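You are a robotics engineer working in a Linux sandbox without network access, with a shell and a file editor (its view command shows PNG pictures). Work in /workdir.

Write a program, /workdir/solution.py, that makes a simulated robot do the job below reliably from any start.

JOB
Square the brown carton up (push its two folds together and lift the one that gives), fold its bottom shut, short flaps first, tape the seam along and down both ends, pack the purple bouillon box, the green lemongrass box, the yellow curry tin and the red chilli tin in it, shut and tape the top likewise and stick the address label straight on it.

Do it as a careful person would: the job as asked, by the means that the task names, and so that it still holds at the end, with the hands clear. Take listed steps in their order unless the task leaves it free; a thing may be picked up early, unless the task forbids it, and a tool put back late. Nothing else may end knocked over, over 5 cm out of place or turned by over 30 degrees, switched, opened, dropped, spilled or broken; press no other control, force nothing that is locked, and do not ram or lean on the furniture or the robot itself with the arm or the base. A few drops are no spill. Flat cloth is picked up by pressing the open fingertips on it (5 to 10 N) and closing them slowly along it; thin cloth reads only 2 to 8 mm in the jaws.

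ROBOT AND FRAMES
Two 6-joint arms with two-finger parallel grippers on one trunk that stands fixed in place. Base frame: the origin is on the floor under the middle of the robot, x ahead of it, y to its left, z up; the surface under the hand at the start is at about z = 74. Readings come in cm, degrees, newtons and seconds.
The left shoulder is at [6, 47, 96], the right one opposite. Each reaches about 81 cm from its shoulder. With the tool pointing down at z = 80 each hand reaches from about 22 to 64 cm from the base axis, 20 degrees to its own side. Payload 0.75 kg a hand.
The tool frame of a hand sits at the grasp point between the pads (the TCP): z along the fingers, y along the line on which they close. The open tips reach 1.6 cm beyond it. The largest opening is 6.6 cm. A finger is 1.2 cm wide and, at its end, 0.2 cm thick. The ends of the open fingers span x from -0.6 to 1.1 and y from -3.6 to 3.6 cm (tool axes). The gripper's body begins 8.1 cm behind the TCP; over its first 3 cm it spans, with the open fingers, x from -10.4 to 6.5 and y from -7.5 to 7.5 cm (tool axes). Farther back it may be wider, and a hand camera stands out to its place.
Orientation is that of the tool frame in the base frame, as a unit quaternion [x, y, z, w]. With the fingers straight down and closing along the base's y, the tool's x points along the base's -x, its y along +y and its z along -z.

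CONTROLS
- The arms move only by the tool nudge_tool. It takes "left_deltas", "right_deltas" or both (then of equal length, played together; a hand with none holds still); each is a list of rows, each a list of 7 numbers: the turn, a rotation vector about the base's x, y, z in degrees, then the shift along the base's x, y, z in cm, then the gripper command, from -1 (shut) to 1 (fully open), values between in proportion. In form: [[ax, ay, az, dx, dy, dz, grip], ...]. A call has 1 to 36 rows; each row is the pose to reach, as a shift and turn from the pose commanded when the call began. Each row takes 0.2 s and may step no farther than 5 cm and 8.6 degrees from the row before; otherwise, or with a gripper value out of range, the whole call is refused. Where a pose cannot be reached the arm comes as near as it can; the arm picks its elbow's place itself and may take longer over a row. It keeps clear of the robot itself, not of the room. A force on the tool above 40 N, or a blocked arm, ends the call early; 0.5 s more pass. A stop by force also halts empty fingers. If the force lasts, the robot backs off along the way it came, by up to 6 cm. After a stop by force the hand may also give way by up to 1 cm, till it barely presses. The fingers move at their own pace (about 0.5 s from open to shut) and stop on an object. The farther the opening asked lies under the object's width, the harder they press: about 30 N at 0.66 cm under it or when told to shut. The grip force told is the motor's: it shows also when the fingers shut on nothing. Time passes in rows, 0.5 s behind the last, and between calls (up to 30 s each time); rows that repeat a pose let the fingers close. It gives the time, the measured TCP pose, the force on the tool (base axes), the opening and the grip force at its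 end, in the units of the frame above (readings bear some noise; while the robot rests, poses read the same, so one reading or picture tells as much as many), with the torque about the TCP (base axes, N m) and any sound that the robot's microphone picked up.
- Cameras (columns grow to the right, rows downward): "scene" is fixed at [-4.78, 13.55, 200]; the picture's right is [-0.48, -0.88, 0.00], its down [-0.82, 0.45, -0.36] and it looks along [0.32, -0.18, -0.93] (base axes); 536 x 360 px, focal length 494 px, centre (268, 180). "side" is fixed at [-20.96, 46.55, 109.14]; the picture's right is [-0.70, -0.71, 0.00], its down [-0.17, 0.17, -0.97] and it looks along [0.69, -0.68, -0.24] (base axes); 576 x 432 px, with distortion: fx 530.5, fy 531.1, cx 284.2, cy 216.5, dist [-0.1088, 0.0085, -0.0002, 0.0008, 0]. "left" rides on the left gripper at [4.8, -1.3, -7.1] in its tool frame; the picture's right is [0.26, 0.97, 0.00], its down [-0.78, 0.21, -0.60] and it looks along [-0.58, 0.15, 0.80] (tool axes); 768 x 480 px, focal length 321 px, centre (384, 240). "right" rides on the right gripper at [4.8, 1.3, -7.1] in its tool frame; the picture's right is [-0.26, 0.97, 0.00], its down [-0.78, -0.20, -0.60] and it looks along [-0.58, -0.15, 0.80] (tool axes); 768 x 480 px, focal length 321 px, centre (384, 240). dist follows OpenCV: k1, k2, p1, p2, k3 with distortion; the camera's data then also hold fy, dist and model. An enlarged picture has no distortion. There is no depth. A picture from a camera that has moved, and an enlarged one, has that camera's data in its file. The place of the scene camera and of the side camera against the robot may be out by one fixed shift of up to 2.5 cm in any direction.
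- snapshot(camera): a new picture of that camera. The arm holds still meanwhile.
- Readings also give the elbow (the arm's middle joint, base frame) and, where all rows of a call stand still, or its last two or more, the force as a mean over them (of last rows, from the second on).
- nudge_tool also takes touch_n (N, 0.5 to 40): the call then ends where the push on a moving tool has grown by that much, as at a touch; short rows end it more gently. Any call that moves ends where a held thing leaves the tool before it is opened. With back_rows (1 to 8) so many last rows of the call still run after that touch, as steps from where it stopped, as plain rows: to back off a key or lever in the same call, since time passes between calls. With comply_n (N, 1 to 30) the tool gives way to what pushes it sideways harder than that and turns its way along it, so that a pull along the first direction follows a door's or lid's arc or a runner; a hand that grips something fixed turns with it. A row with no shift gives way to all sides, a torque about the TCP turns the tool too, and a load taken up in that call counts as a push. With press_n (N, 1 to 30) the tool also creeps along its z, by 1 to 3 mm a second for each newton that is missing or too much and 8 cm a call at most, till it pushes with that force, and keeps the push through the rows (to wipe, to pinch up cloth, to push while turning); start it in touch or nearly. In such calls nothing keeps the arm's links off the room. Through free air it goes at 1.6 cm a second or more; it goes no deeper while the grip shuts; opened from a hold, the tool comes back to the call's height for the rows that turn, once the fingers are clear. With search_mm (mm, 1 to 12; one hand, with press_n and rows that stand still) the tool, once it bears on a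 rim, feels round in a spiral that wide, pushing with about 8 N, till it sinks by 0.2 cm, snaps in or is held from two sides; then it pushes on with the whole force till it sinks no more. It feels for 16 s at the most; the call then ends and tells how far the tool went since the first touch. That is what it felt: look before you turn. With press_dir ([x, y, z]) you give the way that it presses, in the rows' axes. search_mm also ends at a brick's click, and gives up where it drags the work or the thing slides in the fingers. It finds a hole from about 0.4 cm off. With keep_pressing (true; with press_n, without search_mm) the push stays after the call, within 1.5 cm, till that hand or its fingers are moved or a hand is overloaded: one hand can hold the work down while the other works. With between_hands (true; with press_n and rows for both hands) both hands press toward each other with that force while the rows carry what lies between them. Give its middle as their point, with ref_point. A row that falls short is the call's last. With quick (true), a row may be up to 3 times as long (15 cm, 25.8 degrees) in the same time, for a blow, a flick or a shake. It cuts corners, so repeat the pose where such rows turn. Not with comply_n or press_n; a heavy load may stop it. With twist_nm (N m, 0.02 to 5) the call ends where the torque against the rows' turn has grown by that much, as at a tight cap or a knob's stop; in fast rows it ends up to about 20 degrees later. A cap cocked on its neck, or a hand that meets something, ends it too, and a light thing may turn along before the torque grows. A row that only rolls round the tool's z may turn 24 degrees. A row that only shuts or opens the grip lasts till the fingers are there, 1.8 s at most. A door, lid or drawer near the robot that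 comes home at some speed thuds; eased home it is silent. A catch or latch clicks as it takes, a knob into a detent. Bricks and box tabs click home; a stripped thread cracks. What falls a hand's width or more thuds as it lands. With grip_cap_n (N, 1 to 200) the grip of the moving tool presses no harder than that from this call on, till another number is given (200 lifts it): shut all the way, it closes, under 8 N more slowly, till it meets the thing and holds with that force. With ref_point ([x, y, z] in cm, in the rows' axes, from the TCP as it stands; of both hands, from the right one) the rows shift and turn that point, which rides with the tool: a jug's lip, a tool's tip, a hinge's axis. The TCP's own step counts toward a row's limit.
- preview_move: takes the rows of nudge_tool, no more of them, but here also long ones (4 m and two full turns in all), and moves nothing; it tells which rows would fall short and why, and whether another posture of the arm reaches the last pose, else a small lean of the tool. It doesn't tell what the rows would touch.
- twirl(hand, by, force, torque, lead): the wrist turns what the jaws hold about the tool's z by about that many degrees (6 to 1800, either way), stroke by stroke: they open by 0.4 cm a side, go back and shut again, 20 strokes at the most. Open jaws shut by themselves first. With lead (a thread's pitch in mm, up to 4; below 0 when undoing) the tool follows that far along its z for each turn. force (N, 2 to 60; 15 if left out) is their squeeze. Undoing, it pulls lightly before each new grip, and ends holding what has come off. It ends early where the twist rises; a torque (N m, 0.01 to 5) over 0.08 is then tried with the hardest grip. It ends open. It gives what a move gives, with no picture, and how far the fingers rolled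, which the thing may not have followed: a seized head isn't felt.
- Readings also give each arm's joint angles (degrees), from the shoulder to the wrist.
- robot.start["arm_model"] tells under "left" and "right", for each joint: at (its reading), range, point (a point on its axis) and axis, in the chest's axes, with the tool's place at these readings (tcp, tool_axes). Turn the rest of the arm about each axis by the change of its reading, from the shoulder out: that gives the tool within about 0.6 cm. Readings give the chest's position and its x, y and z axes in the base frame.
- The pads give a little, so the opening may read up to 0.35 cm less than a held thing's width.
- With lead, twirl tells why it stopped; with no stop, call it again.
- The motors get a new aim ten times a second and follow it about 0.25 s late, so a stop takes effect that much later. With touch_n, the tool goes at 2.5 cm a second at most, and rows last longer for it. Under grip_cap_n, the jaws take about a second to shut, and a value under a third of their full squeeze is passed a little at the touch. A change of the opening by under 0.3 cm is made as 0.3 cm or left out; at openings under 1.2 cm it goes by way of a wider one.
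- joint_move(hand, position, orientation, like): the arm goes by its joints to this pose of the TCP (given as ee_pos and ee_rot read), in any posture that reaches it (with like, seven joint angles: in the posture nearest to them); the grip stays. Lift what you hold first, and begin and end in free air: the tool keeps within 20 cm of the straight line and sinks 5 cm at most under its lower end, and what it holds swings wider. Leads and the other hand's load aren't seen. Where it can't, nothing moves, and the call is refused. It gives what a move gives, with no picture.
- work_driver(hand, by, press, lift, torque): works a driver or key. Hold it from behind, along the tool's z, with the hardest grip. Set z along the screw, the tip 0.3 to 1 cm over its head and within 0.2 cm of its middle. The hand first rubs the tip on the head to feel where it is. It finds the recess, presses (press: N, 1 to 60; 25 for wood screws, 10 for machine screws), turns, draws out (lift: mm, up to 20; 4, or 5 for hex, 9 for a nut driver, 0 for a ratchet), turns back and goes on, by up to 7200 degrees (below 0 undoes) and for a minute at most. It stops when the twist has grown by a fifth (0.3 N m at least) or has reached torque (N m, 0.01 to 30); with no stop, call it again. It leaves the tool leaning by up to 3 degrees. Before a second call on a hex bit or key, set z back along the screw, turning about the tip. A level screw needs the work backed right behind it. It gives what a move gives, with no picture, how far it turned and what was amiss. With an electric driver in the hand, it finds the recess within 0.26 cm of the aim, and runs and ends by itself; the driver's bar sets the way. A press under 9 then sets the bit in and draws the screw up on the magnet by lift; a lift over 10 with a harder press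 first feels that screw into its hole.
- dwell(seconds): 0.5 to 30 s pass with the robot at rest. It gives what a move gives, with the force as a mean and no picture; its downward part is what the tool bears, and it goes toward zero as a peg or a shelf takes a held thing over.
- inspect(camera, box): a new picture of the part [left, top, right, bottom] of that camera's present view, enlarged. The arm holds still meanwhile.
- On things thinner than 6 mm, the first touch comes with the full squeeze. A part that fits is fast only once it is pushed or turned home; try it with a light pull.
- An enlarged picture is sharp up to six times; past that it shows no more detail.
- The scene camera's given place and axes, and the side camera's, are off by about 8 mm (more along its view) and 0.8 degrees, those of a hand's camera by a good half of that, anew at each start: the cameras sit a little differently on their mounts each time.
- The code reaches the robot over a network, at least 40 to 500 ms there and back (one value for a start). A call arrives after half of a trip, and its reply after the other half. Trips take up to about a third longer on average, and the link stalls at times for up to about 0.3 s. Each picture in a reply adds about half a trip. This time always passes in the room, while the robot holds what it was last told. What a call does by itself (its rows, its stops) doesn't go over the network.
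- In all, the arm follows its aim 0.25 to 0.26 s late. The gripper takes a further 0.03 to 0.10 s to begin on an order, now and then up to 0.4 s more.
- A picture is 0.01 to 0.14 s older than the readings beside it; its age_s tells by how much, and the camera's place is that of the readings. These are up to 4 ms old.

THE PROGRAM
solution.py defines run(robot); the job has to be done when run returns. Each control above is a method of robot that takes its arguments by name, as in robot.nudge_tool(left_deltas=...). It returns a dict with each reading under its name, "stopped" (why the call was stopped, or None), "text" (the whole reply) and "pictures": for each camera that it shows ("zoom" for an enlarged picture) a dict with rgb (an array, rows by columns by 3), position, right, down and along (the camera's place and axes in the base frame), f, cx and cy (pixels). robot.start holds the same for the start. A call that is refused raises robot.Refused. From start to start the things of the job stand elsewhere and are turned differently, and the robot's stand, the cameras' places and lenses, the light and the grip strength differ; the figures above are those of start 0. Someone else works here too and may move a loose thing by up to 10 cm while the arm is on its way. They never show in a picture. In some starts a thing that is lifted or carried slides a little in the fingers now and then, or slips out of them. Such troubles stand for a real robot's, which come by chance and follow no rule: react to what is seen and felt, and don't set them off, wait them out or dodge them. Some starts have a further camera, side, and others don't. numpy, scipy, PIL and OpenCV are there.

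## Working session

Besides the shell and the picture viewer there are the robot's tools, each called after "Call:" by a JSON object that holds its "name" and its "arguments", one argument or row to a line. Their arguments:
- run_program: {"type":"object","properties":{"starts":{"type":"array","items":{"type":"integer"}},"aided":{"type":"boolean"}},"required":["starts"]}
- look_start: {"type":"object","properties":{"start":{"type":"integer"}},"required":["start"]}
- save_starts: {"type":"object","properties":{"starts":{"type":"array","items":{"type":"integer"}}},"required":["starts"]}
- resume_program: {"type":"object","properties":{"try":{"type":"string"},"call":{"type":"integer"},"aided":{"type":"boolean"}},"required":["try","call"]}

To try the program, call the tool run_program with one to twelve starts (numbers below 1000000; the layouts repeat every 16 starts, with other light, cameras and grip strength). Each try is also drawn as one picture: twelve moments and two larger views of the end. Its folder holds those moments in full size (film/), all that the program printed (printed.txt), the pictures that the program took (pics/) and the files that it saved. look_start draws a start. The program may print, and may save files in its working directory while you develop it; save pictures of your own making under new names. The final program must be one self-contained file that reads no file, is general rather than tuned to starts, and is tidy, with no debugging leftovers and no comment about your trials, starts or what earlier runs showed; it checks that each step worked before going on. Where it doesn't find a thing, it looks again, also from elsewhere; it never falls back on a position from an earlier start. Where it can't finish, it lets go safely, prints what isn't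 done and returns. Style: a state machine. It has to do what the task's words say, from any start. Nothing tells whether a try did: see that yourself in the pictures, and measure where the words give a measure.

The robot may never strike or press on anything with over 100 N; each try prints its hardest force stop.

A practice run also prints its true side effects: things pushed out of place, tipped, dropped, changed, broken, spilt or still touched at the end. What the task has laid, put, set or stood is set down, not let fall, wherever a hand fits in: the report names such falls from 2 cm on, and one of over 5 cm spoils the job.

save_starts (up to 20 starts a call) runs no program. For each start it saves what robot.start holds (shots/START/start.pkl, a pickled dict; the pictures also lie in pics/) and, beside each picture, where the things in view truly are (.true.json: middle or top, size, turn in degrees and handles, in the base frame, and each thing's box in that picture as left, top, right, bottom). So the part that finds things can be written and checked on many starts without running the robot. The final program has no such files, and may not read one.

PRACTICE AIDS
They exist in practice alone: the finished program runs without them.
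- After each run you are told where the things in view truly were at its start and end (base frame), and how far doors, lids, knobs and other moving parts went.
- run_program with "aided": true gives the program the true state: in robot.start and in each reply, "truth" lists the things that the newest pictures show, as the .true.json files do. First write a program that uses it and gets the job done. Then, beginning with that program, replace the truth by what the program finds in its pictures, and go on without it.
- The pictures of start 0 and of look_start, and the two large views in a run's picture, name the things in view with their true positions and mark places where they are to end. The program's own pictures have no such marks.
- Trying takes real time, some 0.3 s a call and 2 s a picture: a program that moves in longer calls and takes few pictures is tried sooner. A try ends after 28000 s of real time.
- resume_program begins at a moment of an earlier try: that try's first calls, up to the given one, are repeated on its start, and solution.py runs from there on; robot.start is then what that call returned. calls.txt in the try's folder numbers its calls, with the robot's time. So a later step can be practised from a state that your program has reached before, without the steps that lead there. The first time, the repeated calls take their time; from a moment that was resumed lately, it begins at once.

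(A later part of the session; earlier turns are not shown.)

View /workdir/tmp/sc0.png

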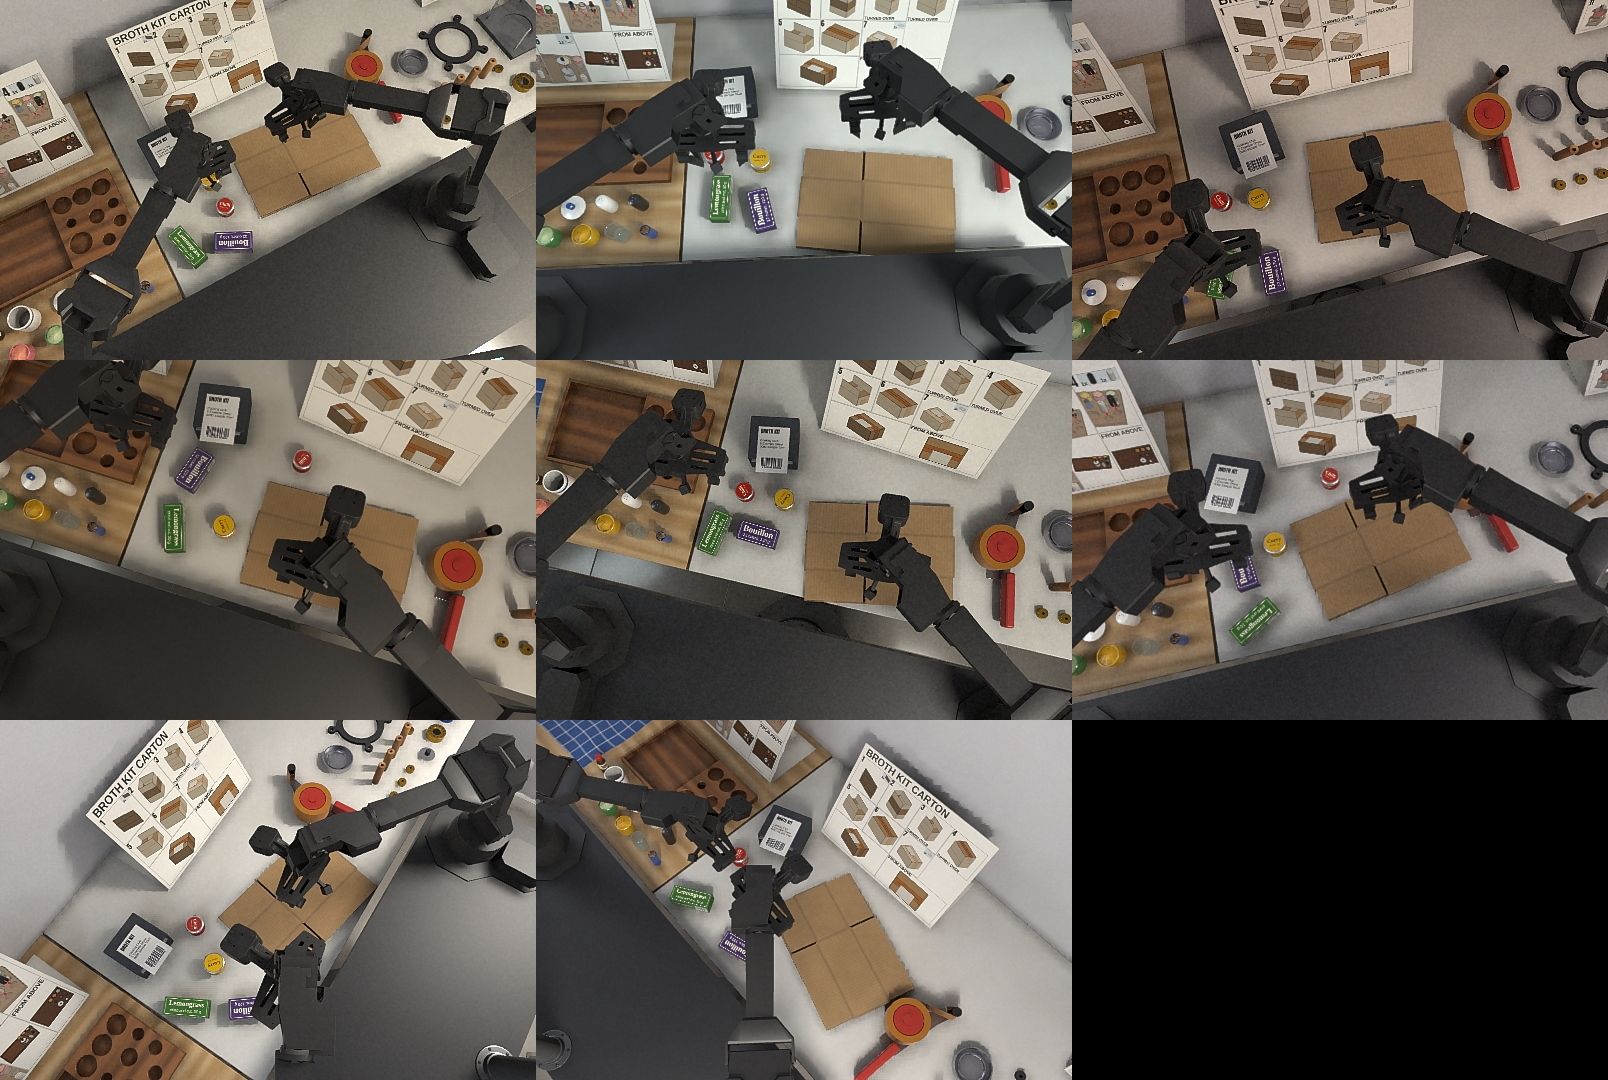

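View /workdir/tmp/sc1.png

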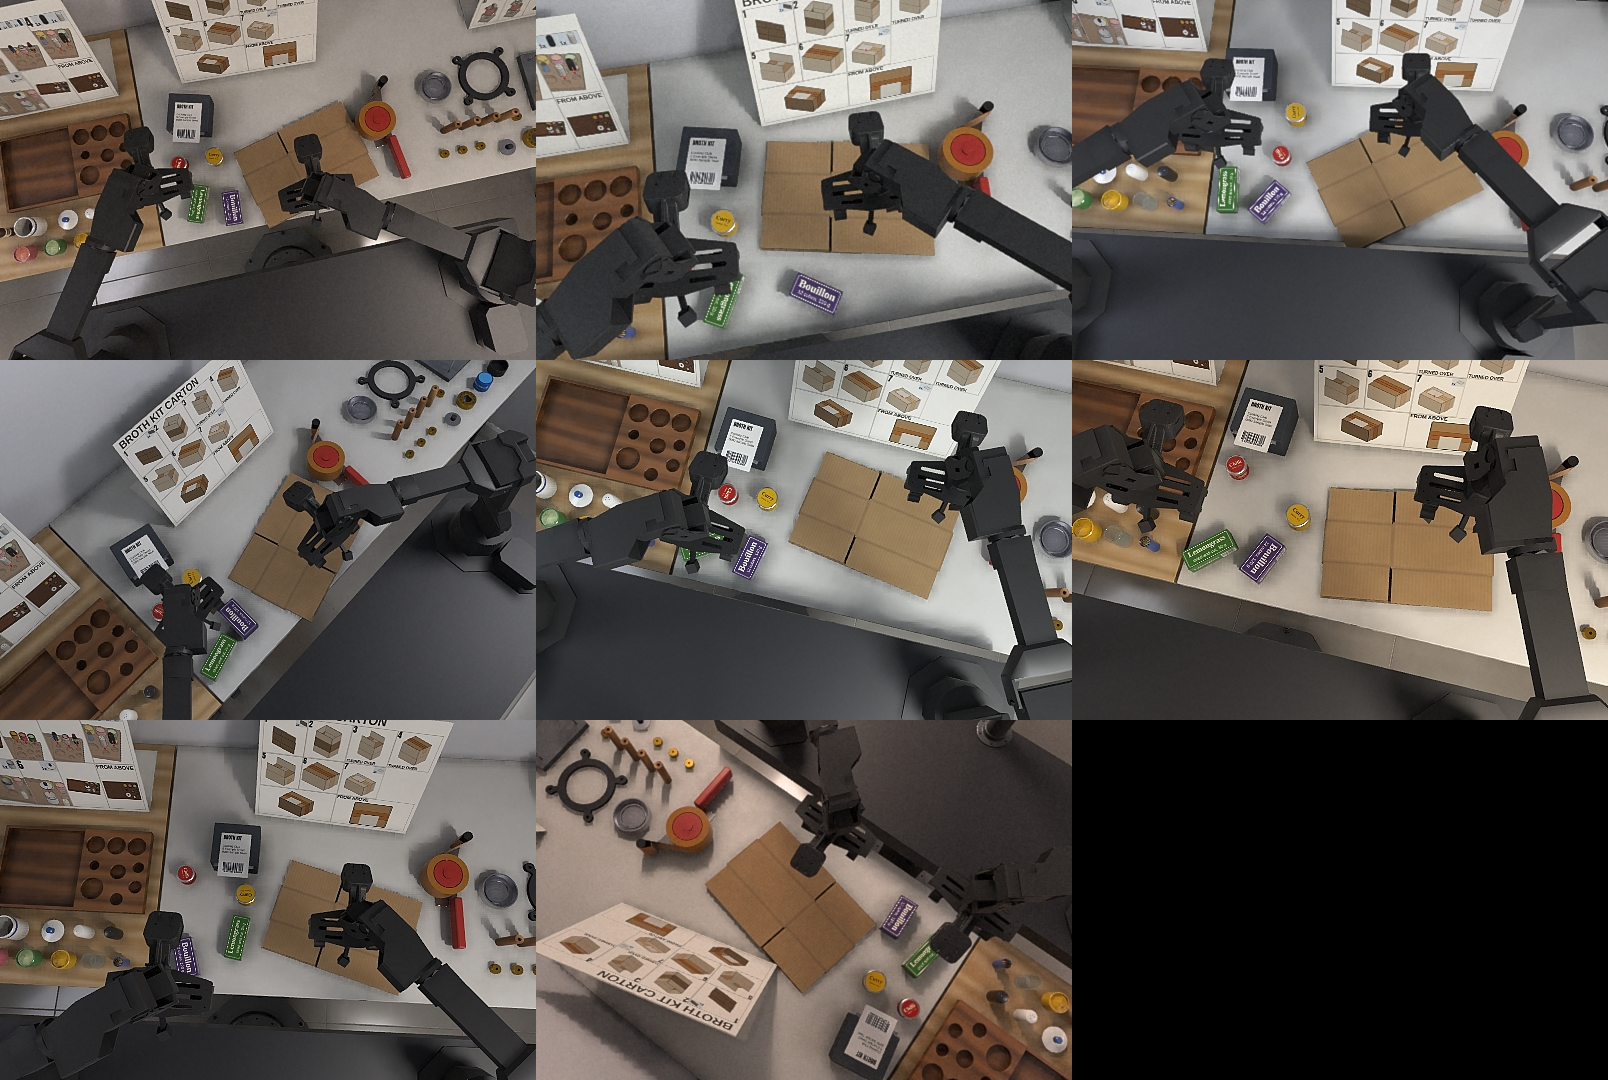

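```bash
cd /workdir; python3 - <<'E'
import json,pickle,glob
allnames={}
for i in range(16):
    th={}
    for f in glob.glob(f'shots/{i}/pics/*.true.json'):
        for t in json.load(open(f))['things']:
            th[t['name']]=t
    s=pickle.load(open(f'shots/{i}/start.pkl','rb'))
    print('---',i,list(s['pictures'].keys()),'scene at',s['pictures']['scene']['position'],s['pictures']['scene']['f'], 'L',s['left_ee_pos'],'R',s['right_ee_pos'],s['chest position'], s['arm_model']['left']['point'][1], s['arm_model']['right']['point'][1])
    for n,t in th.items():
        allnames.setdefault(n,t)
        if 'flap' in n or 'wall' in n: continue
        print('   ',n,t.get('centre',t.get('top')),t.get('size'),t.get('yaw'),t.get('tilt'),t.get('foot_top_z'),t.get('handles',''))
for n,t in allnames.items(): print(t)
E
```

```text
--- 0 ['scene', 'right', 'left', 'side'] scene at [ -4.78  13.55 200.  ] 494.5 L [34.62, 6.56, 102.72] R [36.93, -19.34, 98.52] [0.0, 0.02, 96.01] [6.0, 47.0, 0.0] [6.0, -47.0, 0.0]
    brown carton [40.5, -16.9, 74.2] [22.0, 10.1, 0.4] -94.0 0 [74.0, 74.3] 
    purple bouillon box [26.2, 4.3, 75.6] [9.8, 5.0, 3.2] 63.0 0 [74.0, 77.2] 
    brown carton inside [36.1, -16.6, 81.8] [20.8, 13.8] -94.0 None None 
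    green lemongrass box [30.8, 15.3, 75.7] [11.0, 4.4, 3.4] -166.0 0 [74.0, 77.4] 
    yellow curry tin [44.7, 1.9, 75.9] [5.2, 5.2, 3.8] -104.0 0 [74.0, 77.8] 
    red chilli tin [35.7, 1.9, 75.8] [4.6, 4.6, 3.6] -130.0 0 [74.0, 77.6] 
    address label [54.2, 8.5, 81.5] [7.6, 11.4, 0.0] -88.0 0 [81.4, 81.6] 
    label feeder [56.8, 8.5, 77.7] [12.0, 11.8, 7.5] -88.0 0 [74.0, 81.5] 
--- 1 ['scene', 'right', 'left', 'side'] scene at [  6.69  -8.52 167.07] 396.7 L [34.47, 7.29, 98.21] R [39.89, -21.96, 96.91] [0.01, -0.01, 95.99] [6.0, 47.0, 0.0] [6.0, -47.0, 0.0]
    brown carton [32.6, -17.5, 74.2] [22.0, 10.1, 0.4] -98.0 0 [74.0, 74.3] 
    purple bouillon box [30.4, 2.6, 75.6] [9.8, 5.0, 3.2] 13.0 0 [74.0, 77.2] 
    brown carton inside [28.1, -16.8, 81.8] [20.8, 13.8] -98.0 None None 
    green lemongrass box [33.7, 12.2, 75.7] [11.0, 4.4, 3.4] -3.0 0 [74.0, 77.4] 
    yellow curry tin [43.0, 2.7, 75.9] [5.2, 5.2, 3.8] -91.0 0 [74.0, 77.8] 
    red chilli tin [45.0, 14.2, 75.8] [4.6, 4.6, 3.6] 139.0 0 [74.0, 77.6] 
    address label [57.8, 9.5, 81.5] [7.6, 11.4, 0.0] -85.0 0 [81.4, 81.6] 
    blue toothpick holder [26.2, 28.5, 76.9] [2.4, 2.4, 5.8] -90.0 0 [74.0, 79.8] 
--- 2 ['scene', 'right', 'left', 'side'] scene at [ 27.59  -3.27 172.23] 410.1 L [32.23, 14.45, 103.97] R [32.66, -13.31, 98.96] [-0.0, -0.0, 96.01] [6.0, 47.0, 0.0] [6.0, -47.0, 0.0]
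    brown carton [41.9, -12.8, 74.2] [22.0, 10.1, 0.4] -96.0 0 [74.0, 74.3] 
    purple bouillon box [27.1, 11.5, 75.6] [9.8, 5.0, 3.2] -2.0 0 [74.0, 77.2] 
    brown carton inside [37.4, -12.4, 81.8] [20.8, 13.8] -96.0 None None 
    green lemongrass box [29.8, 23.0, 75.7] [11.0, 4.4, 3.4] 155.0 0 [74.0, 77.4] 
    yellow curry tin [44.5, 10.6, 75.9] [5.2, 5.2, 3.8] -79.0 0 [74.0, 77.8] 
    red chilli tin [46.4, 19.6, 75.8] [4.6, 4.6, 3.6] -160.0 0 [74.0, 77.6] 
    address label [55.1, 8.5, 81.5] [7.6, 11.4, 0.0] -84.0 0 [81.4, 81.6] 
--- 3 ['scene', 'right', 'left', 'side'] scene at [ 20.11  -5.7  173.84] 430.3 L [41.9, 24.95, 102.03] R [26.99, -10.26, 106.27] [0.01, 0.0, 96.0] [6.0, 47.0, 0.0] [6.0, -47.0, 0.0]
    brown carton [37.2, -6.6, 74.2] [22.0, 10.1, 0.4] -88.0 0 [74.0, 74.3] 
    purple bouillon box [46.4, 21.8, 75.6] [9.8, 5.0, 3.2] 165.0 0 [74.0, 77.2] 
    brown carton inside [32.7, -6.7, 81.8] [20.8, 13.8] -88.0 None None 
    green lemongrass box [31.7, 21.8, 75.7] [11.0, 4.4, 3.4] -159.0 0 [74.0, 77.4] 
    yellow curry tin [35.4, 10.9, 75.9] [5.2, 5.2, 3.8] 41.0 0 [74.0, 77.8] 
    red chilli tin [56.0, -1.8, 75.8] [4.6, 4.6, 3.6] 156.0 0 [74.0, 77.6] 
    address label [58.0, 18.8, 81.5] [7.6, 11.4, 0.0] -80.0 0 [81.4, 81.6] 
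    black pepper shaker [33.4, 41.5, 76.8] [3.1, 3.1, 5.7] -90.0 0 [74.0, 79.7] 
    label feeder [60.5, 19.2, 77.7] [12.0, 11.8, 7.5] -80.0 0 [74.0, 81.5] 
    blue toothpick holder [26.2, 38.5, 76.9] [2.4, 2.4, 5.8] -90.0 0 [74.0, 79.8] 
    white salt shaker [33.4, 49.0, 76.8] [3.1, 3.1, 5.7] -90.0 0 [74.0, 79.7] 
--- 4 ['scene', 'right', 'left', 'side'] scene at [ 25.39  -0.41 175.32] 405.1 L [43.57, 26.51, 99.44] R [33.51, -10.76, 98.88] [0.01, -0.01, 96.01] [6.0, 47.0, 0.0] [6.0, -47.0, 0.0]
    brown carton [38.2, -7.2, 74.2] [22.0, 10.1, 0.4] -80.0 0 [74.0, 74.3] 
    purple bouillon box [37.1, 15.9, 75.6] [9.8, 5.0, 3.2] -93.0 0 [74.0, 77.2] 
    brown carton inside [33.8, -8.0, 81.8] [20.8, 13.8] -80.0 None None 
    green lemongrass box [35.2, 26.6, 75.7] [11.0, 4.4, 3.4] -9.0 0 [74.0, 77.4] 
    yellow curry tin [47.3, 11.6, 75.9] [5.2, 5.2, 3.8] 154.0 0 [74.0, 77.8] 
    red chilli tin [47.1, 21.9, 75.8] [4.6, 4.6, 3.6] 43.0 0 [74.0, 77.6] 
    address label [57.5, 16.6, 81.5] [7.6, 11.4, 0.0] -80.0 0 [81.4, 81.6] 
    black pepper shaker [38.4, 41.5, 76.8] [3.1, 3.1, 5.7] -90.0 0 [74.0, 79.7] 
    blue toothpick holder [31.2, 38.5, 76.9] [2.4, 2.4, 5.8] -90.0 0 [74.0, 79.8] 
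--- 5 ['scene', 'right', 'left', 'side'] scene at [ 12.98  -4.74 167.84] 411.4 L [33.11, 12.19, 103.17] R [36.98, -19.34, 100.07] [-0.01, -0.01, 95.97] [6.0, 47.0, 0.0] [6.0, -47.0, 0.0]
    brown carton [37.3, -12.5, 74.2] [22.0, 10.1, 0.4] -80.0 0 [74.0, 74.3] 
    purple bouillon box [39.0, 12.4, 75.6] [9.8, 5.0, 3.2] 7.0 0 [74.0, 77.2] 
    brown carton inside [32.9, -13.3, 81.8] [20.8, 13.8] -80.0 None None 
    green lemongrass box [26.5, 11.8, 75.7] [11.0, 4.4, 3.4] 120.0 0 [74.0, 77.4] 
    yellow curry tin [43.1, 4.2, 75.9] [5.2, 5.2, 3.8] -90.0 0 [74.0, 77.8] 
    red chilli tin [56.9, -12.1, 75.8] [4.6, 4.6, 3.6] -135.0 0 [74.0, 77.6] 
    address label [57.0, 12.3, 81.5] [7.6, 11.4, 0.0] -114.0 0 [81.4, 81.6] 
--- 6 ['scene', 'right', 'left', 'side'] scene at [ 24.58  17.81 175.2 ] 391.8 L [25.97, 12.76, 107.63] R [34.29, -8.14, 99.56] [0.0, -0.0, 96.0] [6.0, 47.0, 0.0] [6.0, -47.0, 0.0]
    brown carton [37.5, -5.0, 74.2] [22.0, 10.1, 0.4] -102.0 0 [74.0, 74.3] 
    purple bouillon box [31.8, 18.1, 75.6] [9.8, 5.0, 3.2] 37.0 0 [74.0, 77.2] 
    brown carton inside [33.2, -4.1, 81.8] [20.8, 13.8] -102.0 None None 
    green lemongrass box [44.8, 26.2, 75.7] [11.0, 4.4, 3.4] -152.0 0 [74.0, 77.4] 
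    yellow curry tin [45.3, 13.7, 75.9] [5.2, 5.2, 3.8] 52.0 0 [74.0, 77.8] 
    red chilli tin [55.3, 8.2, 75.8] [4.6, 4.6, 3.6] 130.0 0 [74.0, 77.6] 
    address label [60.6, 20.3, 81.5] [7.6, 11.4, 0.0] -89.0 0 [81.4, 81.6] 
--- 7 ['scene', 'right', 'left', 'side'] scene at [ 12.82 -45.04 200.89] 494.5 L [34.61, 6.52, 98.46] R [31.91, -15.11, 105.04] [0.01, -0.0, 96.01] [6.0, 47.0, 0.0] [6.0, -47.0, 0.0]
    brown carton [49.2, -17.8, 74.2] [22.0, 10.1, 0.4] -107.0 0 [74.0, 74.3] 
    purple bouillon box [26.9, -7.8, 75.6] [9.8, 5.0, 3.2] 107.0 0 [74.0, 77.2] 
    brown carton inside [45.0, -16.5, 81.8] [20.8, 13.8] -107.0 None None 
    green lemongrass box [26.4, 12.0, 75.7] [11.0, 4.4, 3.4] -57.0 0 [74.0, 77.4] 
    yellow curry tin [42.3, 2.2, 75.9] [5.2, 5.2, 3.8] -106.0 0 [74.0, 77.8] 
    red chilli tin [44.3, 13.0, 75.8] [4.6, 4.6, 3.6] 22.0 0 [74.0, 77.6] 
    address label [55.7, 8.0, 81.5] [7.6, 11.4, 0.0] -66.0 0 [81.4, 81.6] 
    label feeder [58.1, 9.0, 77.7] [12.0, 11.8, 7.5] -66.0 0 [74.0, 81.5] 
    blue toothpick holder [26.2, 28.5, 76.9] [2.4, 2.4, 5.8] -90.0 0 [74.0, 79.8] 
    black pepper shaker [33.4, 31.5, 76.8] [3.1, 3.1, 5.7] -90.0 0 [74.0, 79.7] 
--- 8 ['scene', 'right', 'left', 'side'] scene at [ 34.43   3.43 173.13] 329.5 L [41.77, 24.75, 101.83] R [34.67, -6.29, 99.62] [0.0, -0.01, 95.99] [6.0, 47.0, 0.0] [6.0, -47.0, 0.0]
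    brown carton [43.1, -2.4, 74.2] [22.0, 10.1, 0.4] -76.0 0 [74.0, 74.3] 
    purple bouillon box [36.5, 14.4, 75.6] [9.8, 5.0, 3.2] 177.0 0 [74.0, 77.2] 
    brown carton inside [38.8, -3.4, 81.8] [20.8, 13.8] -76.0 None None 
    green lemongrass box [39.8, 23.9, 75.7] [11.0, 4.4, 3.4] 159.0 0 [74.0, 77.4] 
    yellow curry tin [52.4, 16.5, 75.9] [5.2, 5.2, 3.8] -108.0 0 [74.0, 77.8] 
    red chilli tin [52.5, 27.1, 75.8] [4.6, 4.6, 3.6] 156.0 0 [74.0, 77.6] 
    address label [62.8, 21.5, 81.5] [7.6, 11.4, 0.0] -105.0 0 [81.4, 81.6] 
--- 9 ['scene', 'right', 'left', 'side'] scene at [ 15.73  -6.27 168.9 ] 452.7 L [27.9, 7.52, 107.62] R [36.87, -19.42, 97.91] [-0.01, 0.0, 96.0] [6.0, 47.0, 0.0] [6.0, -47.0, 0.0]
    purple bouillon box [27.0, -9.3, 75.6] [9.8, 5.0, 3.2] -124.0 0 [74.0, 77.2] 
    brown carton inside [43.9, -11.6, 81.8] [20.8, 13.8] -102.0 None None 
    green lemongrass box [29.4, 8.9, 75.7] [11.0, 4.4, 3.4] 153.0 0 [74.0, 77.4] 
    yellow curry tin [44.8, 7.2, 75.9] [5.2, 5.2, 3.8] -115.0 0 [74.0, 77.8] 
    red chilli tin [36.9, 17.5, 75.8] [4.6, 4.6, 3.6] 82.0 0 [74.0, 77.6] 
    address label [56.7, 9.0, 81.5] [7.6, 11.4, 0.0] -103.0 0 [81.4, 81.6] 
--- 10 ['scene', 'right', 'left', 'side'] scene at [ 13.04 -10.59 172.45] 406.3 L [33.73, 10.28, 100.44] R [37.69, -22.88, 97.93] [0.0, 0.01, 96.01] [6.0, 47.0, 0.0] [6.0, -47.0, 0.0]
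    purple bouillon box [28.0, 6.3, 75.6] [9.8, 5.0, 3.2] -37.0 0 [74.0, 77.2] 
    brown carton inside [28.8, -19.2, 81.8] [20.8, 13.8] -61.0 None None 
    green lemongrass box [30.4, 16.5, 75.7] [11.0, 4.4, 3.4] 3.0 0 [74.0, 77.4] 
    yellow curry tin [50.6, 1.6, 75.9] [5.2, 5.2, 3.8] 10.0 0 [74.0, 77.8] 
    red chilli tin [39.7, 4.4, 75.8] [4.6, 4.6, 3.6] 39.0 0 [74.0, 77.6] 
    address label [57.0, 13.5, 81.5] [7.6, 11.4, 0.0] -88.0 0 [81.4, 81.6] 
--- 11 ['scene', 'right', 'left', 'side'] scene at [  9.26  26.29 201.93] 494.5 L [37.16, 18.93, 99.3] R [26.93, -10.38, 105.8] [0.01, -0.0, 95.99] [6.0, 47.0, 0.0] [6.0, -47.0, 0.0]
    brown carton [36.9, -10.5, 74.2] [22.0, 10.1, 0.4] -75.0 0 [74.0, 74.3] 
    purple bouillon box [36.1, 9.2, 75.6] [9.8, 5.0, 3.2] -2.0 0 [74.0, 77.2] 
    brown carton inside [32.5, -11.6, 81.8] [20.8, 13.8] -75.0 None None 
    green lemongrass box [32.8, 19.5, 75.7] [11.0, 4.4, 3.4] -74.0 0 [74.0, 77.4] 
    yellow curry tin [52.4, 10.1, 75.9] [5.2, 5.2, 3.8] -25.0 0 [74.0, 77.8] 
    red chilli tin [51.6, 21.8, 75.8] [4.6, 4.6, 3.6] 17.0 0 [74.0, 77.6] 
    address label [63.4, 15.3, 81.5] [7.6, 11.4, 0.0] -101.0 0 [81.4, 81.6] 
    blue toothpick holder [31.2, 33.5, 76.9] [2.4, 2.4, 5.8] -90.0 0 [74.0, 79.8] 
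    black pepper shaker [38.4, 36.5, 76.8] [3.1, 3.1, 5.7] -90.0 0 [74.0, 79.7] 
    small sherry glass [31.2, 40.5, 76.8] [3.8, 3.8, 5.6] -90.0 0 [74.0, 79.6] 
    white salt shaker [38.4, 44.0, 76.8] [3.1, 3.1, 5.7] -90.0 0 [74.0, 79.7] 
--- 12 ['scene', 'right', 'left', 'side'] scene at [ 21.58  -9.96 175.21] 417.3 L [27.79, 7.93, 105.48] R [43.82, -29.81, 102.88] [0.01, -0.0, 95.99] [6.0, 47.0, 0.0] [6.0, -47.0, 0.0]
    brown carton [44.7, -16.9, 74.2] [22.0, 10.1, 0.4] -100.0 0 [74.0, 74.3] 
    purple bouillon box [27.9, 3.5, 75.6] [9.8, 5.0, 3.2] -11.0 0 [74.0, 77.2] 
    brown carton inside [40.3, -16.2, 81.8] [20.8, 13.8] -100.0 None None 
    green lemongrass box [28.2, 14.9, 75.7] [11.0, 4.4, 3.4] -58.0 0 [74.0, 77.4] 
    yellow curry tin [42.8, 3.0, 75.9] [5.2, 5.2, 3.8] -108.0 0 [74.0, 77.8] 
    red chilli tin [41.8, 12.6, 75.8] [4.6, 4.6, 3.6] 168.0 0 [74.0, 77.6] 
    address label [52.9, 11.5, 81.5] [7.6, 11.4, 0.0] -93.0 0 [81.4, 81.6] 
--- 13 ['scene', 'right', 'left', 'side'] scene at [ 18.31 -20.87 169.52] 434.4 L [34.07, 9.1, 103.54] R [40.99, -33.73, 106.27] [-0.0, -0.0, 96.01] [6.0, 47.0, 0.0] [6.0, -47.0, 0.0]
    brown carton [42.7, -23.6, 74.2] [22.0, 10.1, 0.4] -82.0 0 [74.0, 74.3] 
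    purple bouillon box [33.8, -0.9, 75.6] [9.8, 5.0, 3.2] 157.0 0 [74.0, 77.2] 
    brown carton inside [38.3, -24.2, 81.8] [20.8, 13.8] -82.0 None None 
    green lemongrass box [32.9, 10.7, 75.7] [11.0, 4.4, 3.4] -48.0 0 [74.0, 77.4] 
    yellow curry tin [44.5, -6.1, 75.9] [5.2, 5.2, 3.8] -116.0 0 [74.0, 77.8] 
    red chilli tin [52.9, 10.4, 75.8] [4.6, 4.6, 3.6] -53.0 0 [74.0, 77.6] 
    address label [61.4, 6.8, 81.5] [7.6, 11.4, 0.0] -93.0 0 [81.4, 81.6] 
    blue toothpick holder [31.2, 23.5, 76.9] [2.4, 2.4, 5.8] -90.0 0 [74.0, 79.8] 
    black pepper shaker [38.4, 26.5, 76.8] [3.1, 3.1, 5.7] -90.0 0 [74.0, 79.7] 
--- 14 ['scene', 'right', 'left', 'side'] scene at [ 28.61  -4.34 170.24] 365.1 L [26.05, 12.47, 106.99] R [38.0, -17.09, 96.88] [-0.0, -0.01, 95.99] [6.0, 47.0, 0.0] [6.0, -47.0, 0.0]
    purple bouillon box [33.1, 17.8, 75.6] [9.8, 5.0, 3.2] -164.0 0 [74.0, 77.2] 
    brown carton inside [41.4, -13.7, 81.8] [20.8, 13.8] -107.0 None None 
    green lemongrass box [38.8, 5.1, 75.7] [11.0, 4.4, 3.4] -9.0 0 [74.0, 77.4] 
    yellow curry tin [50.1, 3.6, 75.9] [5.2, 5.2, 3.8] 94.0 0 [74.0, 77.8] 
    red chilli tin [54.8, 19.6, 75.8] [4.6, 4.6, 3.6] -161.0 0 [74.0, 77.6] 
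    address label [59.1, 6.7, 81.5] [7.6, 11.4, 0.0] -92.0 0 [81.4, 81.6] 
--- 15 ['scene', 'right', 'left', 'side'] scene at [ 59.58  -2.42 176.58] 417.7 L [32.81, 13.09, 103.94] R [32.65, -13.23, 98.63] [-0.01, 0.0, 95.98] [6.0, 47.0, 0.0] [6.0, -47.0, 0.0]
    brown carton [45.5, -8.9, 74.2] [22.0, 10.1, 0.4] -102.0 0 [74.0, 74.3] 
    purple bouillon box [31.0, 7.4, 75.6] [9.8, 5.0, 3.2] 2.0 0 [74.0, 77.2] 
    brown carton inside [41.2, -8.0, 81.8] [20.8, 13.8] -102.0 None None 
    green lemongrass box [35.3, 17.6, 75.7] [11.0, 4.4, 3.4] 170.0 0 [74.0, 77.4] 
    yellow curry tin [47.6, 11.3, 75.9] [5.2, 5.2, 3.8] 104.0 0 [74.0, 77.8] 
    red chilli tin [47.9, 21.3, 75.8] [4.6, 4.6, 3.6] 159.0 0 [74.0, 77.6] 
    address label [58.3, 16.7, 81.5] [7.6, 11.4, 0.0] -80.0 0 [81.4, 81.6] 
    blue toothpick holder [26.2, 33.5, 76.9] [2.4, 2.4, 5.8] -90.0 0 [74.0, 79.8] 
{'name': 'brown carton', 'centre': [40.5, -16.9, 74.2], 'size': [22.0, 10.1, 0.4], 'yaw': -94.0, 'tilt': 0, 'foot_top_z': [74.0, 74.3], 'box': [244, 28, 252, 135]}
{'name': 'purple bouillon box', 'centre': [26.2, 4.3, 75.6], 'size': [9.8, 5.0, 3.2], 'yaw': 63.0, 'tilt': 0, 'foot_top_z': [74.0, 77.2]}
{'name': 'brown carton inside', 'top': [36.1, -16.6, 81.8], 'size': [20.8, 13.8], 'yaw': -94.0}
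{'name': 'green lemongrass box', 'centre': [30.8, 15.3, 75.7], 'size': [11.0, 4.4, 3.4], 'yaw': -166.0, 'tilt': 0, 'foot_top_z': [74.0, 77.4], 'box': [454, 0, 526, 94]}
{'name': 'yellow curry tin', 'centre': [44.7, 1.9, 75.9], 'size': [5.2, 5.2, 3.8], 'yaw': -104.0, 'tilt': 0, 'foot_top_z': [74.0, 77.8], 'box': [292, 110, 346, 171]}
{'name': 'red chilli tin', 'centre': [35.7, 1.9, 75.8], 'size': [4.6, 4.6, 3.6], 'yaw': -130.0, 'tilt': 0, 'foot_top_z': [74.0, 77.6], 'box': [301, 14, 357, 80]}
{'name': 'address label', 'centre': [54.2, 8.5, 81.5], 'size': [7.6, 11.4, 0.0], 'yaw': -88.0, 'tilt': 0, 'foot_top_z': [81.4, 81.6], 'box': [327, 203, 407, 284]}
{'name': 'brown carton left wall', 'centre': [40.8, -13.4, 74.8], 'moves': 'turns', 'axis': [-1.0, 0.08, 0.0], 'pivot': [40.2, -20.9, 74.9], 'now': 2.0, 'shut_open': [90.0, 0.0], 'box': [60, 0, 251, 133]}
{'name': 'brown carton left bottom flap', 'centre': [32.4, -12.8, 74.8], 'handles': [[29.2, -14.9, 74.9]], 'moves': 'turns', 'axis': [-0.08, -1.0, 0.03], 'pivot': [36.2, -13.1, 74.8], 'now': 0.0, 'shut_open': [90.0, 0.0], 'box': [136, 0, 248, 36]}
{'name': 'brown carton front bottom flap', 'centre': [31.7, -16.2, 74.2], 'handles': [[29.0, -12.4, 74.2]], 'moves': 'turns', 'axis': [0.08, 1.0, 0.0], 'pivot': [35.5, -16.5, 74.2], 'now': 0.0, 'shut_open': [90.0, 0.0], 'box': [247, 0, 249, 28]}
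{'name': 'brown carton back wall', 'centre': [39.4, -31.9, 75.1], 'moves': 'turns', 'axis': [-1.0, 0.08, 0.0], 'pivot': [38.5, -42.8, 74.9], 'now': 178.0, 'shut_open': [90.0, 0.0], 'box': [0, 0, 89, 97]}
{'name': 'brown carton back bottom flap', 'centre': [30.5, -31.2, 75.1], 'handles': [[27.3, -34.5, 75.1]], 'moves': 'turns', 'axis': [-0.08, -1.0, 0.0], 'pivot': [34.3, -31.5, 75.1], 'now': 0.0, 'shut_open': [90.0, 0.0]}
{'name': 'brown carton left top flap', 'centre': [49.3, -14.1, 74.8], 'handles': [[52.3, -14.3, 74.8]], 'moves': 'turns', 'axis': [0.08, 1.0, -0.03], 'pivot': [45.5, -13.8, 74.8], 'now': 0.0, 'shut_open': [90.0, 0.0], 'box': [89, 93, 244, 163]}
{'name': 'brown carton front top flap', 'centre': [49.4, -17.6, 74.2], 'handles': [[52.4, -17.8, 74.2]], 'moves': 'turns', 'axis': [-0.08, -1.0, 0.0], 'pivot': [45.6, -17.3, 74.2], 'now': 0.0, 'shut_open': [90.0, 0.0], 'box': [85, 93, 245, 158]}
{'name': 'brown carton back top flap', 'centre': [48.2, -32.6, 75.1], 'handles': [[51.2, -32.8, 75.1]], 'moves': 'turns', 'axis': [0.08, 1.0, 0.0], 'pivot': [44.4, -32.3, 75.1], 'now': 0.0, 'shut_open': [90.0, 0.0], 'box': [0, 73, 103, 162]}
{'name': 'label feeder', 'centre': [56.8, 8.5, 77.7], 'size': [12.0, 11.8, 7.5], 'yaw': -88.0, 'tilt': 0, 'foot_top_z': [74.0, 81.5], 'box': [309, 189, 417, 297]}
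{'name': 'blue toothpick holder', 'centre': [26.2, 28.5, 76.9], 'size': [2.4, 2.4, 5.8], 'yaw': -90.0, 'tilt': 0, 'foot_top_z': [74.0, 79.8], 'box': [625, 24, 708, 63]}
{'name': 'brown carton right bottom flap', 'centre': [31.4, -30.3, 74.4], 'handles': [[28.7, -27.6, 74.4]], 'moves': 'turns', 'axis': [0.11, 0.99, -0.03], 'pivot': [35.2, -30.7, 74.4], 'now': -0.0, 'shut_open': [90.0, 0.0]}
{'name': 'brown carton right wall', 'centre': [39.8, -31.3, 74.4], 'moves': 'turns', 'axis': [-0.99, 0.11, 0.0], 'pivot': [40.7, -23.8, 74.3], 'now': 2.0, 'shut_open': [90.0, 0.0]}
{'name': 'black pepper shaker', 'centre': [33.4, 41.5, 76.8], 'size': [3.1, 3.1, 5.7], 'yaw': -90.0, 'tilt': 0, 'foot_top_z': [74.0, 79.7], 'box': [565, 19, 635, 64]}
{'name': 'white salt shaker', 'centre': [33.4, 49.0, 76.8], 'size': [3.1, 3.1, 5.7], 'yaw': -90.0, 'tilt': 0, 'foot_top_z': [74.0, 79.7], 'box': [636, 46, 717, 90]}
{'name': 'brown carton right top flap', 'centre': [49.0, -29.2, 74.4], 'handles': [[51.7, -27.8, 74.4]], 'moves': 'turns', 'axis': [0.48, -0.88, 0.03], 'pivot': [45.7, -31.0, 74.4], 'now': -0.0, 'shut_open': [90.0, 0.0]}
{'name': 'small sherry glass', 'centre': [31.2, 40.5, 76.8], 'size': [3.8, 3.8, 5.6], 'yaw': -90.0, 'tilt': 0, 'foot_top_z': [74.0, 79.6], 'box': [635, 54, 738, 119]}
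```

```bash
cd /workdir; cat > solution.py <<'E'
import numpy as np, time
def run(robot):
    print(dir(robot))
    r=robot.inspect(camera='scene',box=[100,0,290,128])
    print(r['text'])
    print({k:(v if k!='rgb' else v.shape) for k,v in r['pictures']['zoom'].items()})
    r=robot.inspect(camera='side',box=[30,125,270,305])
    rows=[[0,0,0,0,2*i,0.5*i,1] for i in range(1,11)]
    rows2=[[0,0,0,-0.5*i,-2.2*i,0.3*i,1] for i in range(1,11)]
    r=robot.nudge_tool(left_deltas=rows,right_deltas=rows2)
    print(r['text']); print(r.keys(), r['pictures'].keys())
    r=robot.snapshot(camera='right')
    r=robot.snapshot(camera='scene')
    r=robot.inspect(camera='side',box=[360,170,500,275])
    r=robot.inspect(camera='side',box=[50,230,190,335])
    r=robot.inspect(camera='side',box=[190,210,440,340])
    r=robot.preview_move(left_deltas=[[0,0,0,40,0,0,1]])
    print(r)
E
```

```text
(no output)
```

Call:
{"name": "run_program", "arguments": {
  "starts": [0],
  "aided": true
}}

```text
start 0: the program ran to its end; ended at 3 s after 9 calls; force stops 0; side effects: none; picture: runs/002_start0/film.png
truly, at the start (base frame, cm): brown carton middle [40.5, -16.9, 74.2], turned -94.0 degrees; purple bouillon box middle [26.2, 4.3, 75.6], turned 63.0 degrees; brown carton inside top [36.1, -16.6, 81.8], turned -94.0 degrees; green lemongrass box middle [30.8, 15.3, 75.7], turned -166.0 degrees; yellow curry tin middle [44.7, 1.9, 75.9], turned -104.0 degrees; red chilli tin middle [35.7, 1.9, 75.8], turned -130.0 degrees; address label middle [54.2, 8.5, 81.5], turned -88.0 degrees; brown carton left wall middle [40.8, -13.4, 74.8], turned to 2.0 degrees (shut 90.0, open 0.0); brown carton left bottom flap middle [32.4, -12.8, 74.8], turned to 0.0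 degrees (shut 90.0, open 0.0); brown carton front bottom flap middle [31.7, -16.2, 74.2], turned to 0.0 degrees (shut 90.0, open 0.0); brown carton back wall middle [39.4, -31.9, 75.1], turned to 178.0 degrees (shut 90.0, open 0.0); brown carton back bottom flap middle [30.5, -31.2, 75.1], turned to 0.0 degrees (shut 90.0, open 0.0); brown carton left top flap middle [49.3, -14.1, 74.8], turned to 0.0 degrees (shut 90.0, open 0.0); brown carton front top flap middle [49.4, -17.6, 74.2], turned to 0.0 degrees (shut 90.0, open 0.0); brown carton back top flap middle [48.2, -32.6, 75.1], turned to 0.0 degrees (shut 90.0, open 0.0); label feeder middle [56.8, 8.5, 77.7], turned -88.0 degrees
truly, at the end (base frame, cm): brown carton middle [40.5, -16.9, 74.2], turned -94.0 degrees; purple bouillon box middle [26.2, 4.3, 75.6], turned 63.0 degrees; brown carton inside top [36.1, -16.6, 81.8], turned -94.0 degrees; green lemongrass box middle [30.8, 15.3, 75.7], turned -166.0 degrees; yellow curry tin middle [44.7, 1.9, 75.9], turned -104.0 degrees; red chilli tin middle [35.7, 1.9, 75.8], turned -130.0 degrees; address label middle [54.2, 8.5, 81.5], turned -88.0 degrees; brown carton back bottom flap middle [30.5, -31.2, 75.1], turned to 0.0 degrees (shut 90.0, open 0.0); brown carton back wall middle [39.4, -31.9, 75.1], turned to 178.0 degrees (shut 90.0, open 0.0); black pepper shaker middle [33.4, 31.5, 76.8], turned -90.0 degrees; brown carton back top flap middle [48.2, -32.6, 75.1], turned to 0.0 degrees (shut 90.0, open 0.0); blue toothpick holder middle [26.2, 28.5, 76.9], turned -90.0 degrees; white salt shaker middle [33.4, 39.0, 76.8], turned -90.0 degrees; small sherry glass middle [26.2, 35.5, 76.8], turned -90.0 degrees; red tape gun middle [50.0, -53.5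, 76.9], turned -9.0 degrees; wooden leg middle [36.1, -68.2, 78.0], turned -90.0 degrees
truly, parts that move: brown carton left wall turns from 90 (shut) to 0 (open) degrees: 2 at the start, 2 to 2 on the way, 2 at the end; brown carton left bottom flap turns from 90 (shut) to 0 (open) degrees: 0 at the start, 0 to 0 on the way, 0 at the end; brown carton front bottom flap turns from 90 (shut) to 0 (open) degrees: 0 at the start, 0 to 0 on the way, 0 at the end; brown carton back wall turns from 90 (shut) to 0 (open) degrees: 178 at the start, 178 to 178 on the way, 178 at the end; brown carton back bottom flap turns from 90 (shut) to 0 (open) degrees: 0 at the start, 0 to 0 on the way, 0 at the end; brown carton left top flap turns from 90 (shut) to 0 (open) degrees: 0 at the start, 0 to 0 on the way, 0 at the end; brown carton front top flap turns from 90 (shut) to 0 (open) degrees: 0 at the start, 0 to 0 on the way, 0 at the end; brown carton back top flap turns from 90 (shut) to 0 (open) degrees: 0 at the start, 0 to 0 on the way, 0 at the end
egrees; no clear posture reaches the last pose from here)', 'truth': [{'name': 'brown carton', 'centre': [40.5, -16.9, 74.2], 'size': [22.0, 10.1, 0.4], 'yaw': -94.0, 'tilt': 0, 'foot_top_z': [74.0, 74.3]}, {'name': 'purple bouillon box', 'centre': [26.2, 4.3, 75.6], 'size': [9.8, 5.0, 3.2], 'yaw': 63.0, 'tilt': 0, 'foot_top_z': [74.0, 77.2]}, {'name': 'brown carton inside', 'top': [36.1, -16.6, 81.8], 'size': [20.8, 13.8], 'yaw': -94.0}, {'name': 'green lemongrass box', 'centre': [30.8, 15.3, 75.7], 'size': [11.0, 4.4, 3.4], 'yaw': -166.0, 'tilt': 0, 'foot_top_z': [74.0, 77.4]}, {'name': 'yellow curry tin', 'centre': [44.7, 1.9, 75.9], 'size': [5.2, 5.2, 3.8], 'yaw': -104.0, 'tilt': 0, 'foot_top_z': [74.0, 77.8]}, {'name':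 'red chilli tin', 'centre': [35.7, 1.9, 75.8], 'size': [4.6, 4.6, 3.6], 'yaw': -130.0, 'tilt': 0, 'foot_top_z': [74.0, 77.6]}, {'name': 'address label', 'centre': [54.2, 8.5, 81.5], 'size': [7.6, 11.4, 0.0], 'yaw': -88.0, 'tilt': 0, 'foot_top_z': [81.4, 81.6]}, {'name': 'brown carton back bottom flap', 'centre': [30.5, -31.2, 75.1], 'handles': [[27.3, -34.5, 75.1]], 'moves': 'turns', 'axis': [-0.08, -1.0, 0.0], 'pivot': [34.3, -31.5, 75.1], 'now': 0.0, 'shut_open': [90.0, 0.0]}, {'name': 'brown carton back wall', 'centre': [39.4, -31.9, 75.1], 'moves': 'turns', 'axis': [-1.0, 0.08, 0.0], 'pivot': [38.5, -42.8, 74.9], 'now': 178.0, 'shut_open': [90.0, 0.0]}, {'name': 'black pepper shaker', 'centre': [33.4, 31.5, 76.8], 'size': [3.1, 3.1, 5.7], 'yaw': -90.0, 'tilt': 0, 'foot_top_z': [74.0, 79.7]}, {'name': 'brown carton back top flap', 'centre': [48.2, -32.6, 75.1], 'handles': [[51.2, -32.8, 75.1]], 'moves': 'turns', 'axis': [0.08, 1.0, 0.0], 'pivot': [44.4, -32.3, 75.1], 'now': 0.0, 'shut_open': [90.0, 0.0]}, {'name': 'blue toothpick holder', 'centre': [26.2, 28.5, 76.9], 'size': [2.4, 2.4, 5.8], 'yaw': -90.0, 'tilt': 0, 'foot_top_z': [74.0, 79.8]}, {'name': 'white salt shaker', 'centre': [33.4, 39.0, 76.8], 'size': [3.1, 3.1, 5.7], 'yaw': -90.0, 'tilt': 0, 'foot_top_z': [74.0, 79.7]}, {'name': 'small sherry glass', 'centre': [26.2, 35.5, 76.8], 'size': [3.8, 3.8, 5.6], 'yaw': -90.0, 'tilt': 0, 'foot_top_z': [74.0, 79.6]}, {'name': 'red tape gun', 'centre': [50.0, -53.5, 76.9], 'size': [30.7, 12.5, 5.8], 'yaw': -9.0, 'tilt': 0, 'foot_top_z': [74.0, 79.8], 'handles': [[40.5, -53.8, 76.9]]}, {'name': 'wooden leg', 'centre': [36.1, -68.2, 78.0], 'size': [2.2, 2.2, 8.0], 'yaw': -90.0, 'tilt': 0, 'foot_top_z': [74.0, 82.0]}], 'pictures': {}}
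```

```bash
cd /workdir; ls -R runs/002_start0; cut -c1-900 runs/002_start0/printed.txt; cat runs/002_start0/calls.txt
```

```text
runs/002_start0:
calls.txt
film
film.png
pics
printed.txt
solution.py

runs/002_start0/film:
00_0s.png
01_0s.png
02_0s.png
03_3s.png
04_3s.png
05_3s.png
06_3s.png
07_3s.png
08_3s.png
09_3s.png
10_3s.png
11_3s.png

runs/002_start0/pics:
000_left.json
000_left.png
000_right.json
000_right.png
000_scene.json
000_scene.png
000_side.json
000_side.png
001_zoom.json
001_zoom.png
002_zoom.json
002_zoom.png
004_right.json
004_right.png
005_scene.json
005_scene.png
006_zoom.json
006_zoom.png
007_zoom.json
007_zoom.png
008_zoom.json
008_zoom.png
['Refused', '__class__', '__copy__', '__deepcopy__', '__delattr__', '__dict__', '__dir__', '__doc__', '__eq__', '__firstlineno__', '__format__', '__ge__', '__getattr__', '__getattribute__', '__getstate__', '__gt__', '__hash__', '__init__', '__init_subclass__', '__le__', '__lt__', '__module__', '__ne__', '__new__', '__reduce__', '__reduce_ex__', '__repr__', '__setattr__', '__sizeof__', '__static_attributes__', '__str__', '__subclasshook__', '__weakref__', '_answer', '_n', 'start']
2.81 times; it has an f, cx and cy of its own
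{'position': array([ -4.78,  13.55, 200.  ]), 'right': array([-0.4838, -0.8752,  0.    ]), 'down': array([-0.8152,  0.4507, -0.3639]), 'along': array([ 0.3185, -0.1761, -0.9314]), 'f': 1390.9, 'cx': 473.3, 'cy': 506.2, 'age_s': 0.118, 'rgb': (360, 536, 3)}
time_s: 2.8
left_ee_pos: [34.98, 26.32, 107.76]
left_ee_rot: [0.003, 1.0, 0.006, -0.008]
left_wrist_force: [6.4, -5.2, 2.6]
left_moment: [-0.09, -0.16, 0.01]
left_grip_width: 6.59
left_grip_force: 0.0
left_joint angles: [35.5, 0.2, 0.0, 86.5, 0.0, 94.5, 35.2]
left_elbow: [10.9, 43.51, 126.0]
right_ee_pos: [32.23, -41.12, 101.78]
right_ee_rot: [-0.002, 1.0, 0.0, -0.005]
right_wrist_force: [5.5, 1.2, 0.6]
right_moment: [0.14, -0.19, 0.02]
right_grip_width: 6.59
right_grip_force: 0.0
right_joint angles: [12.6, -16.1, 0.0, 115.1, 0.1, 81.5, 12.4]
right_elbow: [3.5, -47.6, 126.51]
left joints allow a turn about the tool's z of: [210.0, -140.0]
right joints allow a turn about the tool's z of: [160.0, -180.0]
chest position: [0.0, 0.02, 96.01]
chest axes: [[1.0, 0.0, 0.0], [0.0, 1.0, 0.0], [0.0, 0.0, 1.0]]
dict_keys(['stopped', 'text', 'time_s', 'left_ee_pos', 'left_ee_rot', 'left_wrist_force', 'left_moment', 'left_grip_width', 'left_grip_force', 'left_joint angles', 'left_elbow', 'right_ee_pos', 'right_ee_rot', 'right_wrist_force', 'right_moment', 'right_grip_width', 'right_grip_force', 'right_joint angles', 'right_elbow', "left joints allow a turn about the tool's z of", "right joints allow a turn about the tool's z of", 'chest position', 'chest axes', 'truth', 'pictures']) dict_keys([])
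{'stopped': None, 'text': 'left hand would fall short: row 1 (row 1: the arm is stretched; short by 21.7 cm and 0.0 degrees; no clear posture reaches the last pose from here)', 'left hand would fall short': 'row 1 (row 1: the arm is stretched; short by 21.7 cm and 0.0 degrees; no clear posture reaches the last pose from here)', 'truth': [{'name': 'brown carton', 'centre': [40.5, -16.9, 74.2], 'size': [22.0, 10.1, 0.4], 'yaw': -94.0, 'tilt': 0, 'foot_top_z': [74.0, 74.3]}, {'name': 'purple bouillon box', 'centre': [26.2, 4.3, 75.6], 'size': [9.8, 5.0, 3.2], 'yaw': 63.0, 'tilt': 0, 'foot_top_z': [74.0, 77.2]}, {'name': 'brown carton inside', 'top': [36.1, -16.6, 81.8], 'size': [20.8, 13.8], 'yaw': -94.0}, {'name': 'green lemongrass box', 'centre': [30.8, 15.3, 75.7], 'size': [11.0, 4.4, 3.4], 'yaw': -166.0, 'tilt': 0, 'foot_top_z': [74.0, 77.4]}, {'name': 'yellow curry tin', 'centre': [44.
1 0.1 s inspect
2 0.2 s inspect
3 2.8 s nudge_tool
4 2.8 s snapshot
5 2.9 s snapshot
6 3.0 s inspect
7 3.1 s inspect
8 3.1 s inspect
9 3.2 s preview_move
```

```bash
cd /workdir; cat > mont.py <<'E'
import sys,cv2,numpy as np
def mont(files,out,cols=2,w=768,label=True):
    ims=[]
    for f in files:
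        i=cv2.imread(f) if isinstance(f,str) else f
        i=cv2.resize(i,(w,int(i.shape[0]*w/i.shape[1])),interpolation=cv2.INTER_AREA if i.shape[1]>w else cv2.INTER_CUBIC)
        if label and isinstance(f,str): cv2.putText(i,f.split('/')[-1][:-4],(3,14),0,0.5,(0,255,255),1)
        ims.append(i)
    rows=[]
    for r in range(0,len(ims),cols):
        row=ims[r:r+cols]; h=max(i.shape[0] for i in row)
        row=[np.pad(i,((0,h-i.shape[0]),(0,0),(0,0))) for i in row]+[np.zeros((h,w,3),np.uint8)]*(cols-len(row))
        rows.append(np.hstack(row))
    cv2.imwrite(out,np.vstack(rows))
if __name__=='__main__':
    mont(sys.argv[3:],'/workdir/tmp/m.png',int(sys.argv[1]),int(sys.argv[2]))
E
P=runs/002_start0/pics; python3 mont.py 2 760 $P/001_zoom.png $P/002_zoom.png $P/004_right.png $P/006_zoom.png $P/007_zoom.png $P/008_zoom.png
```

```text
(no output)
```

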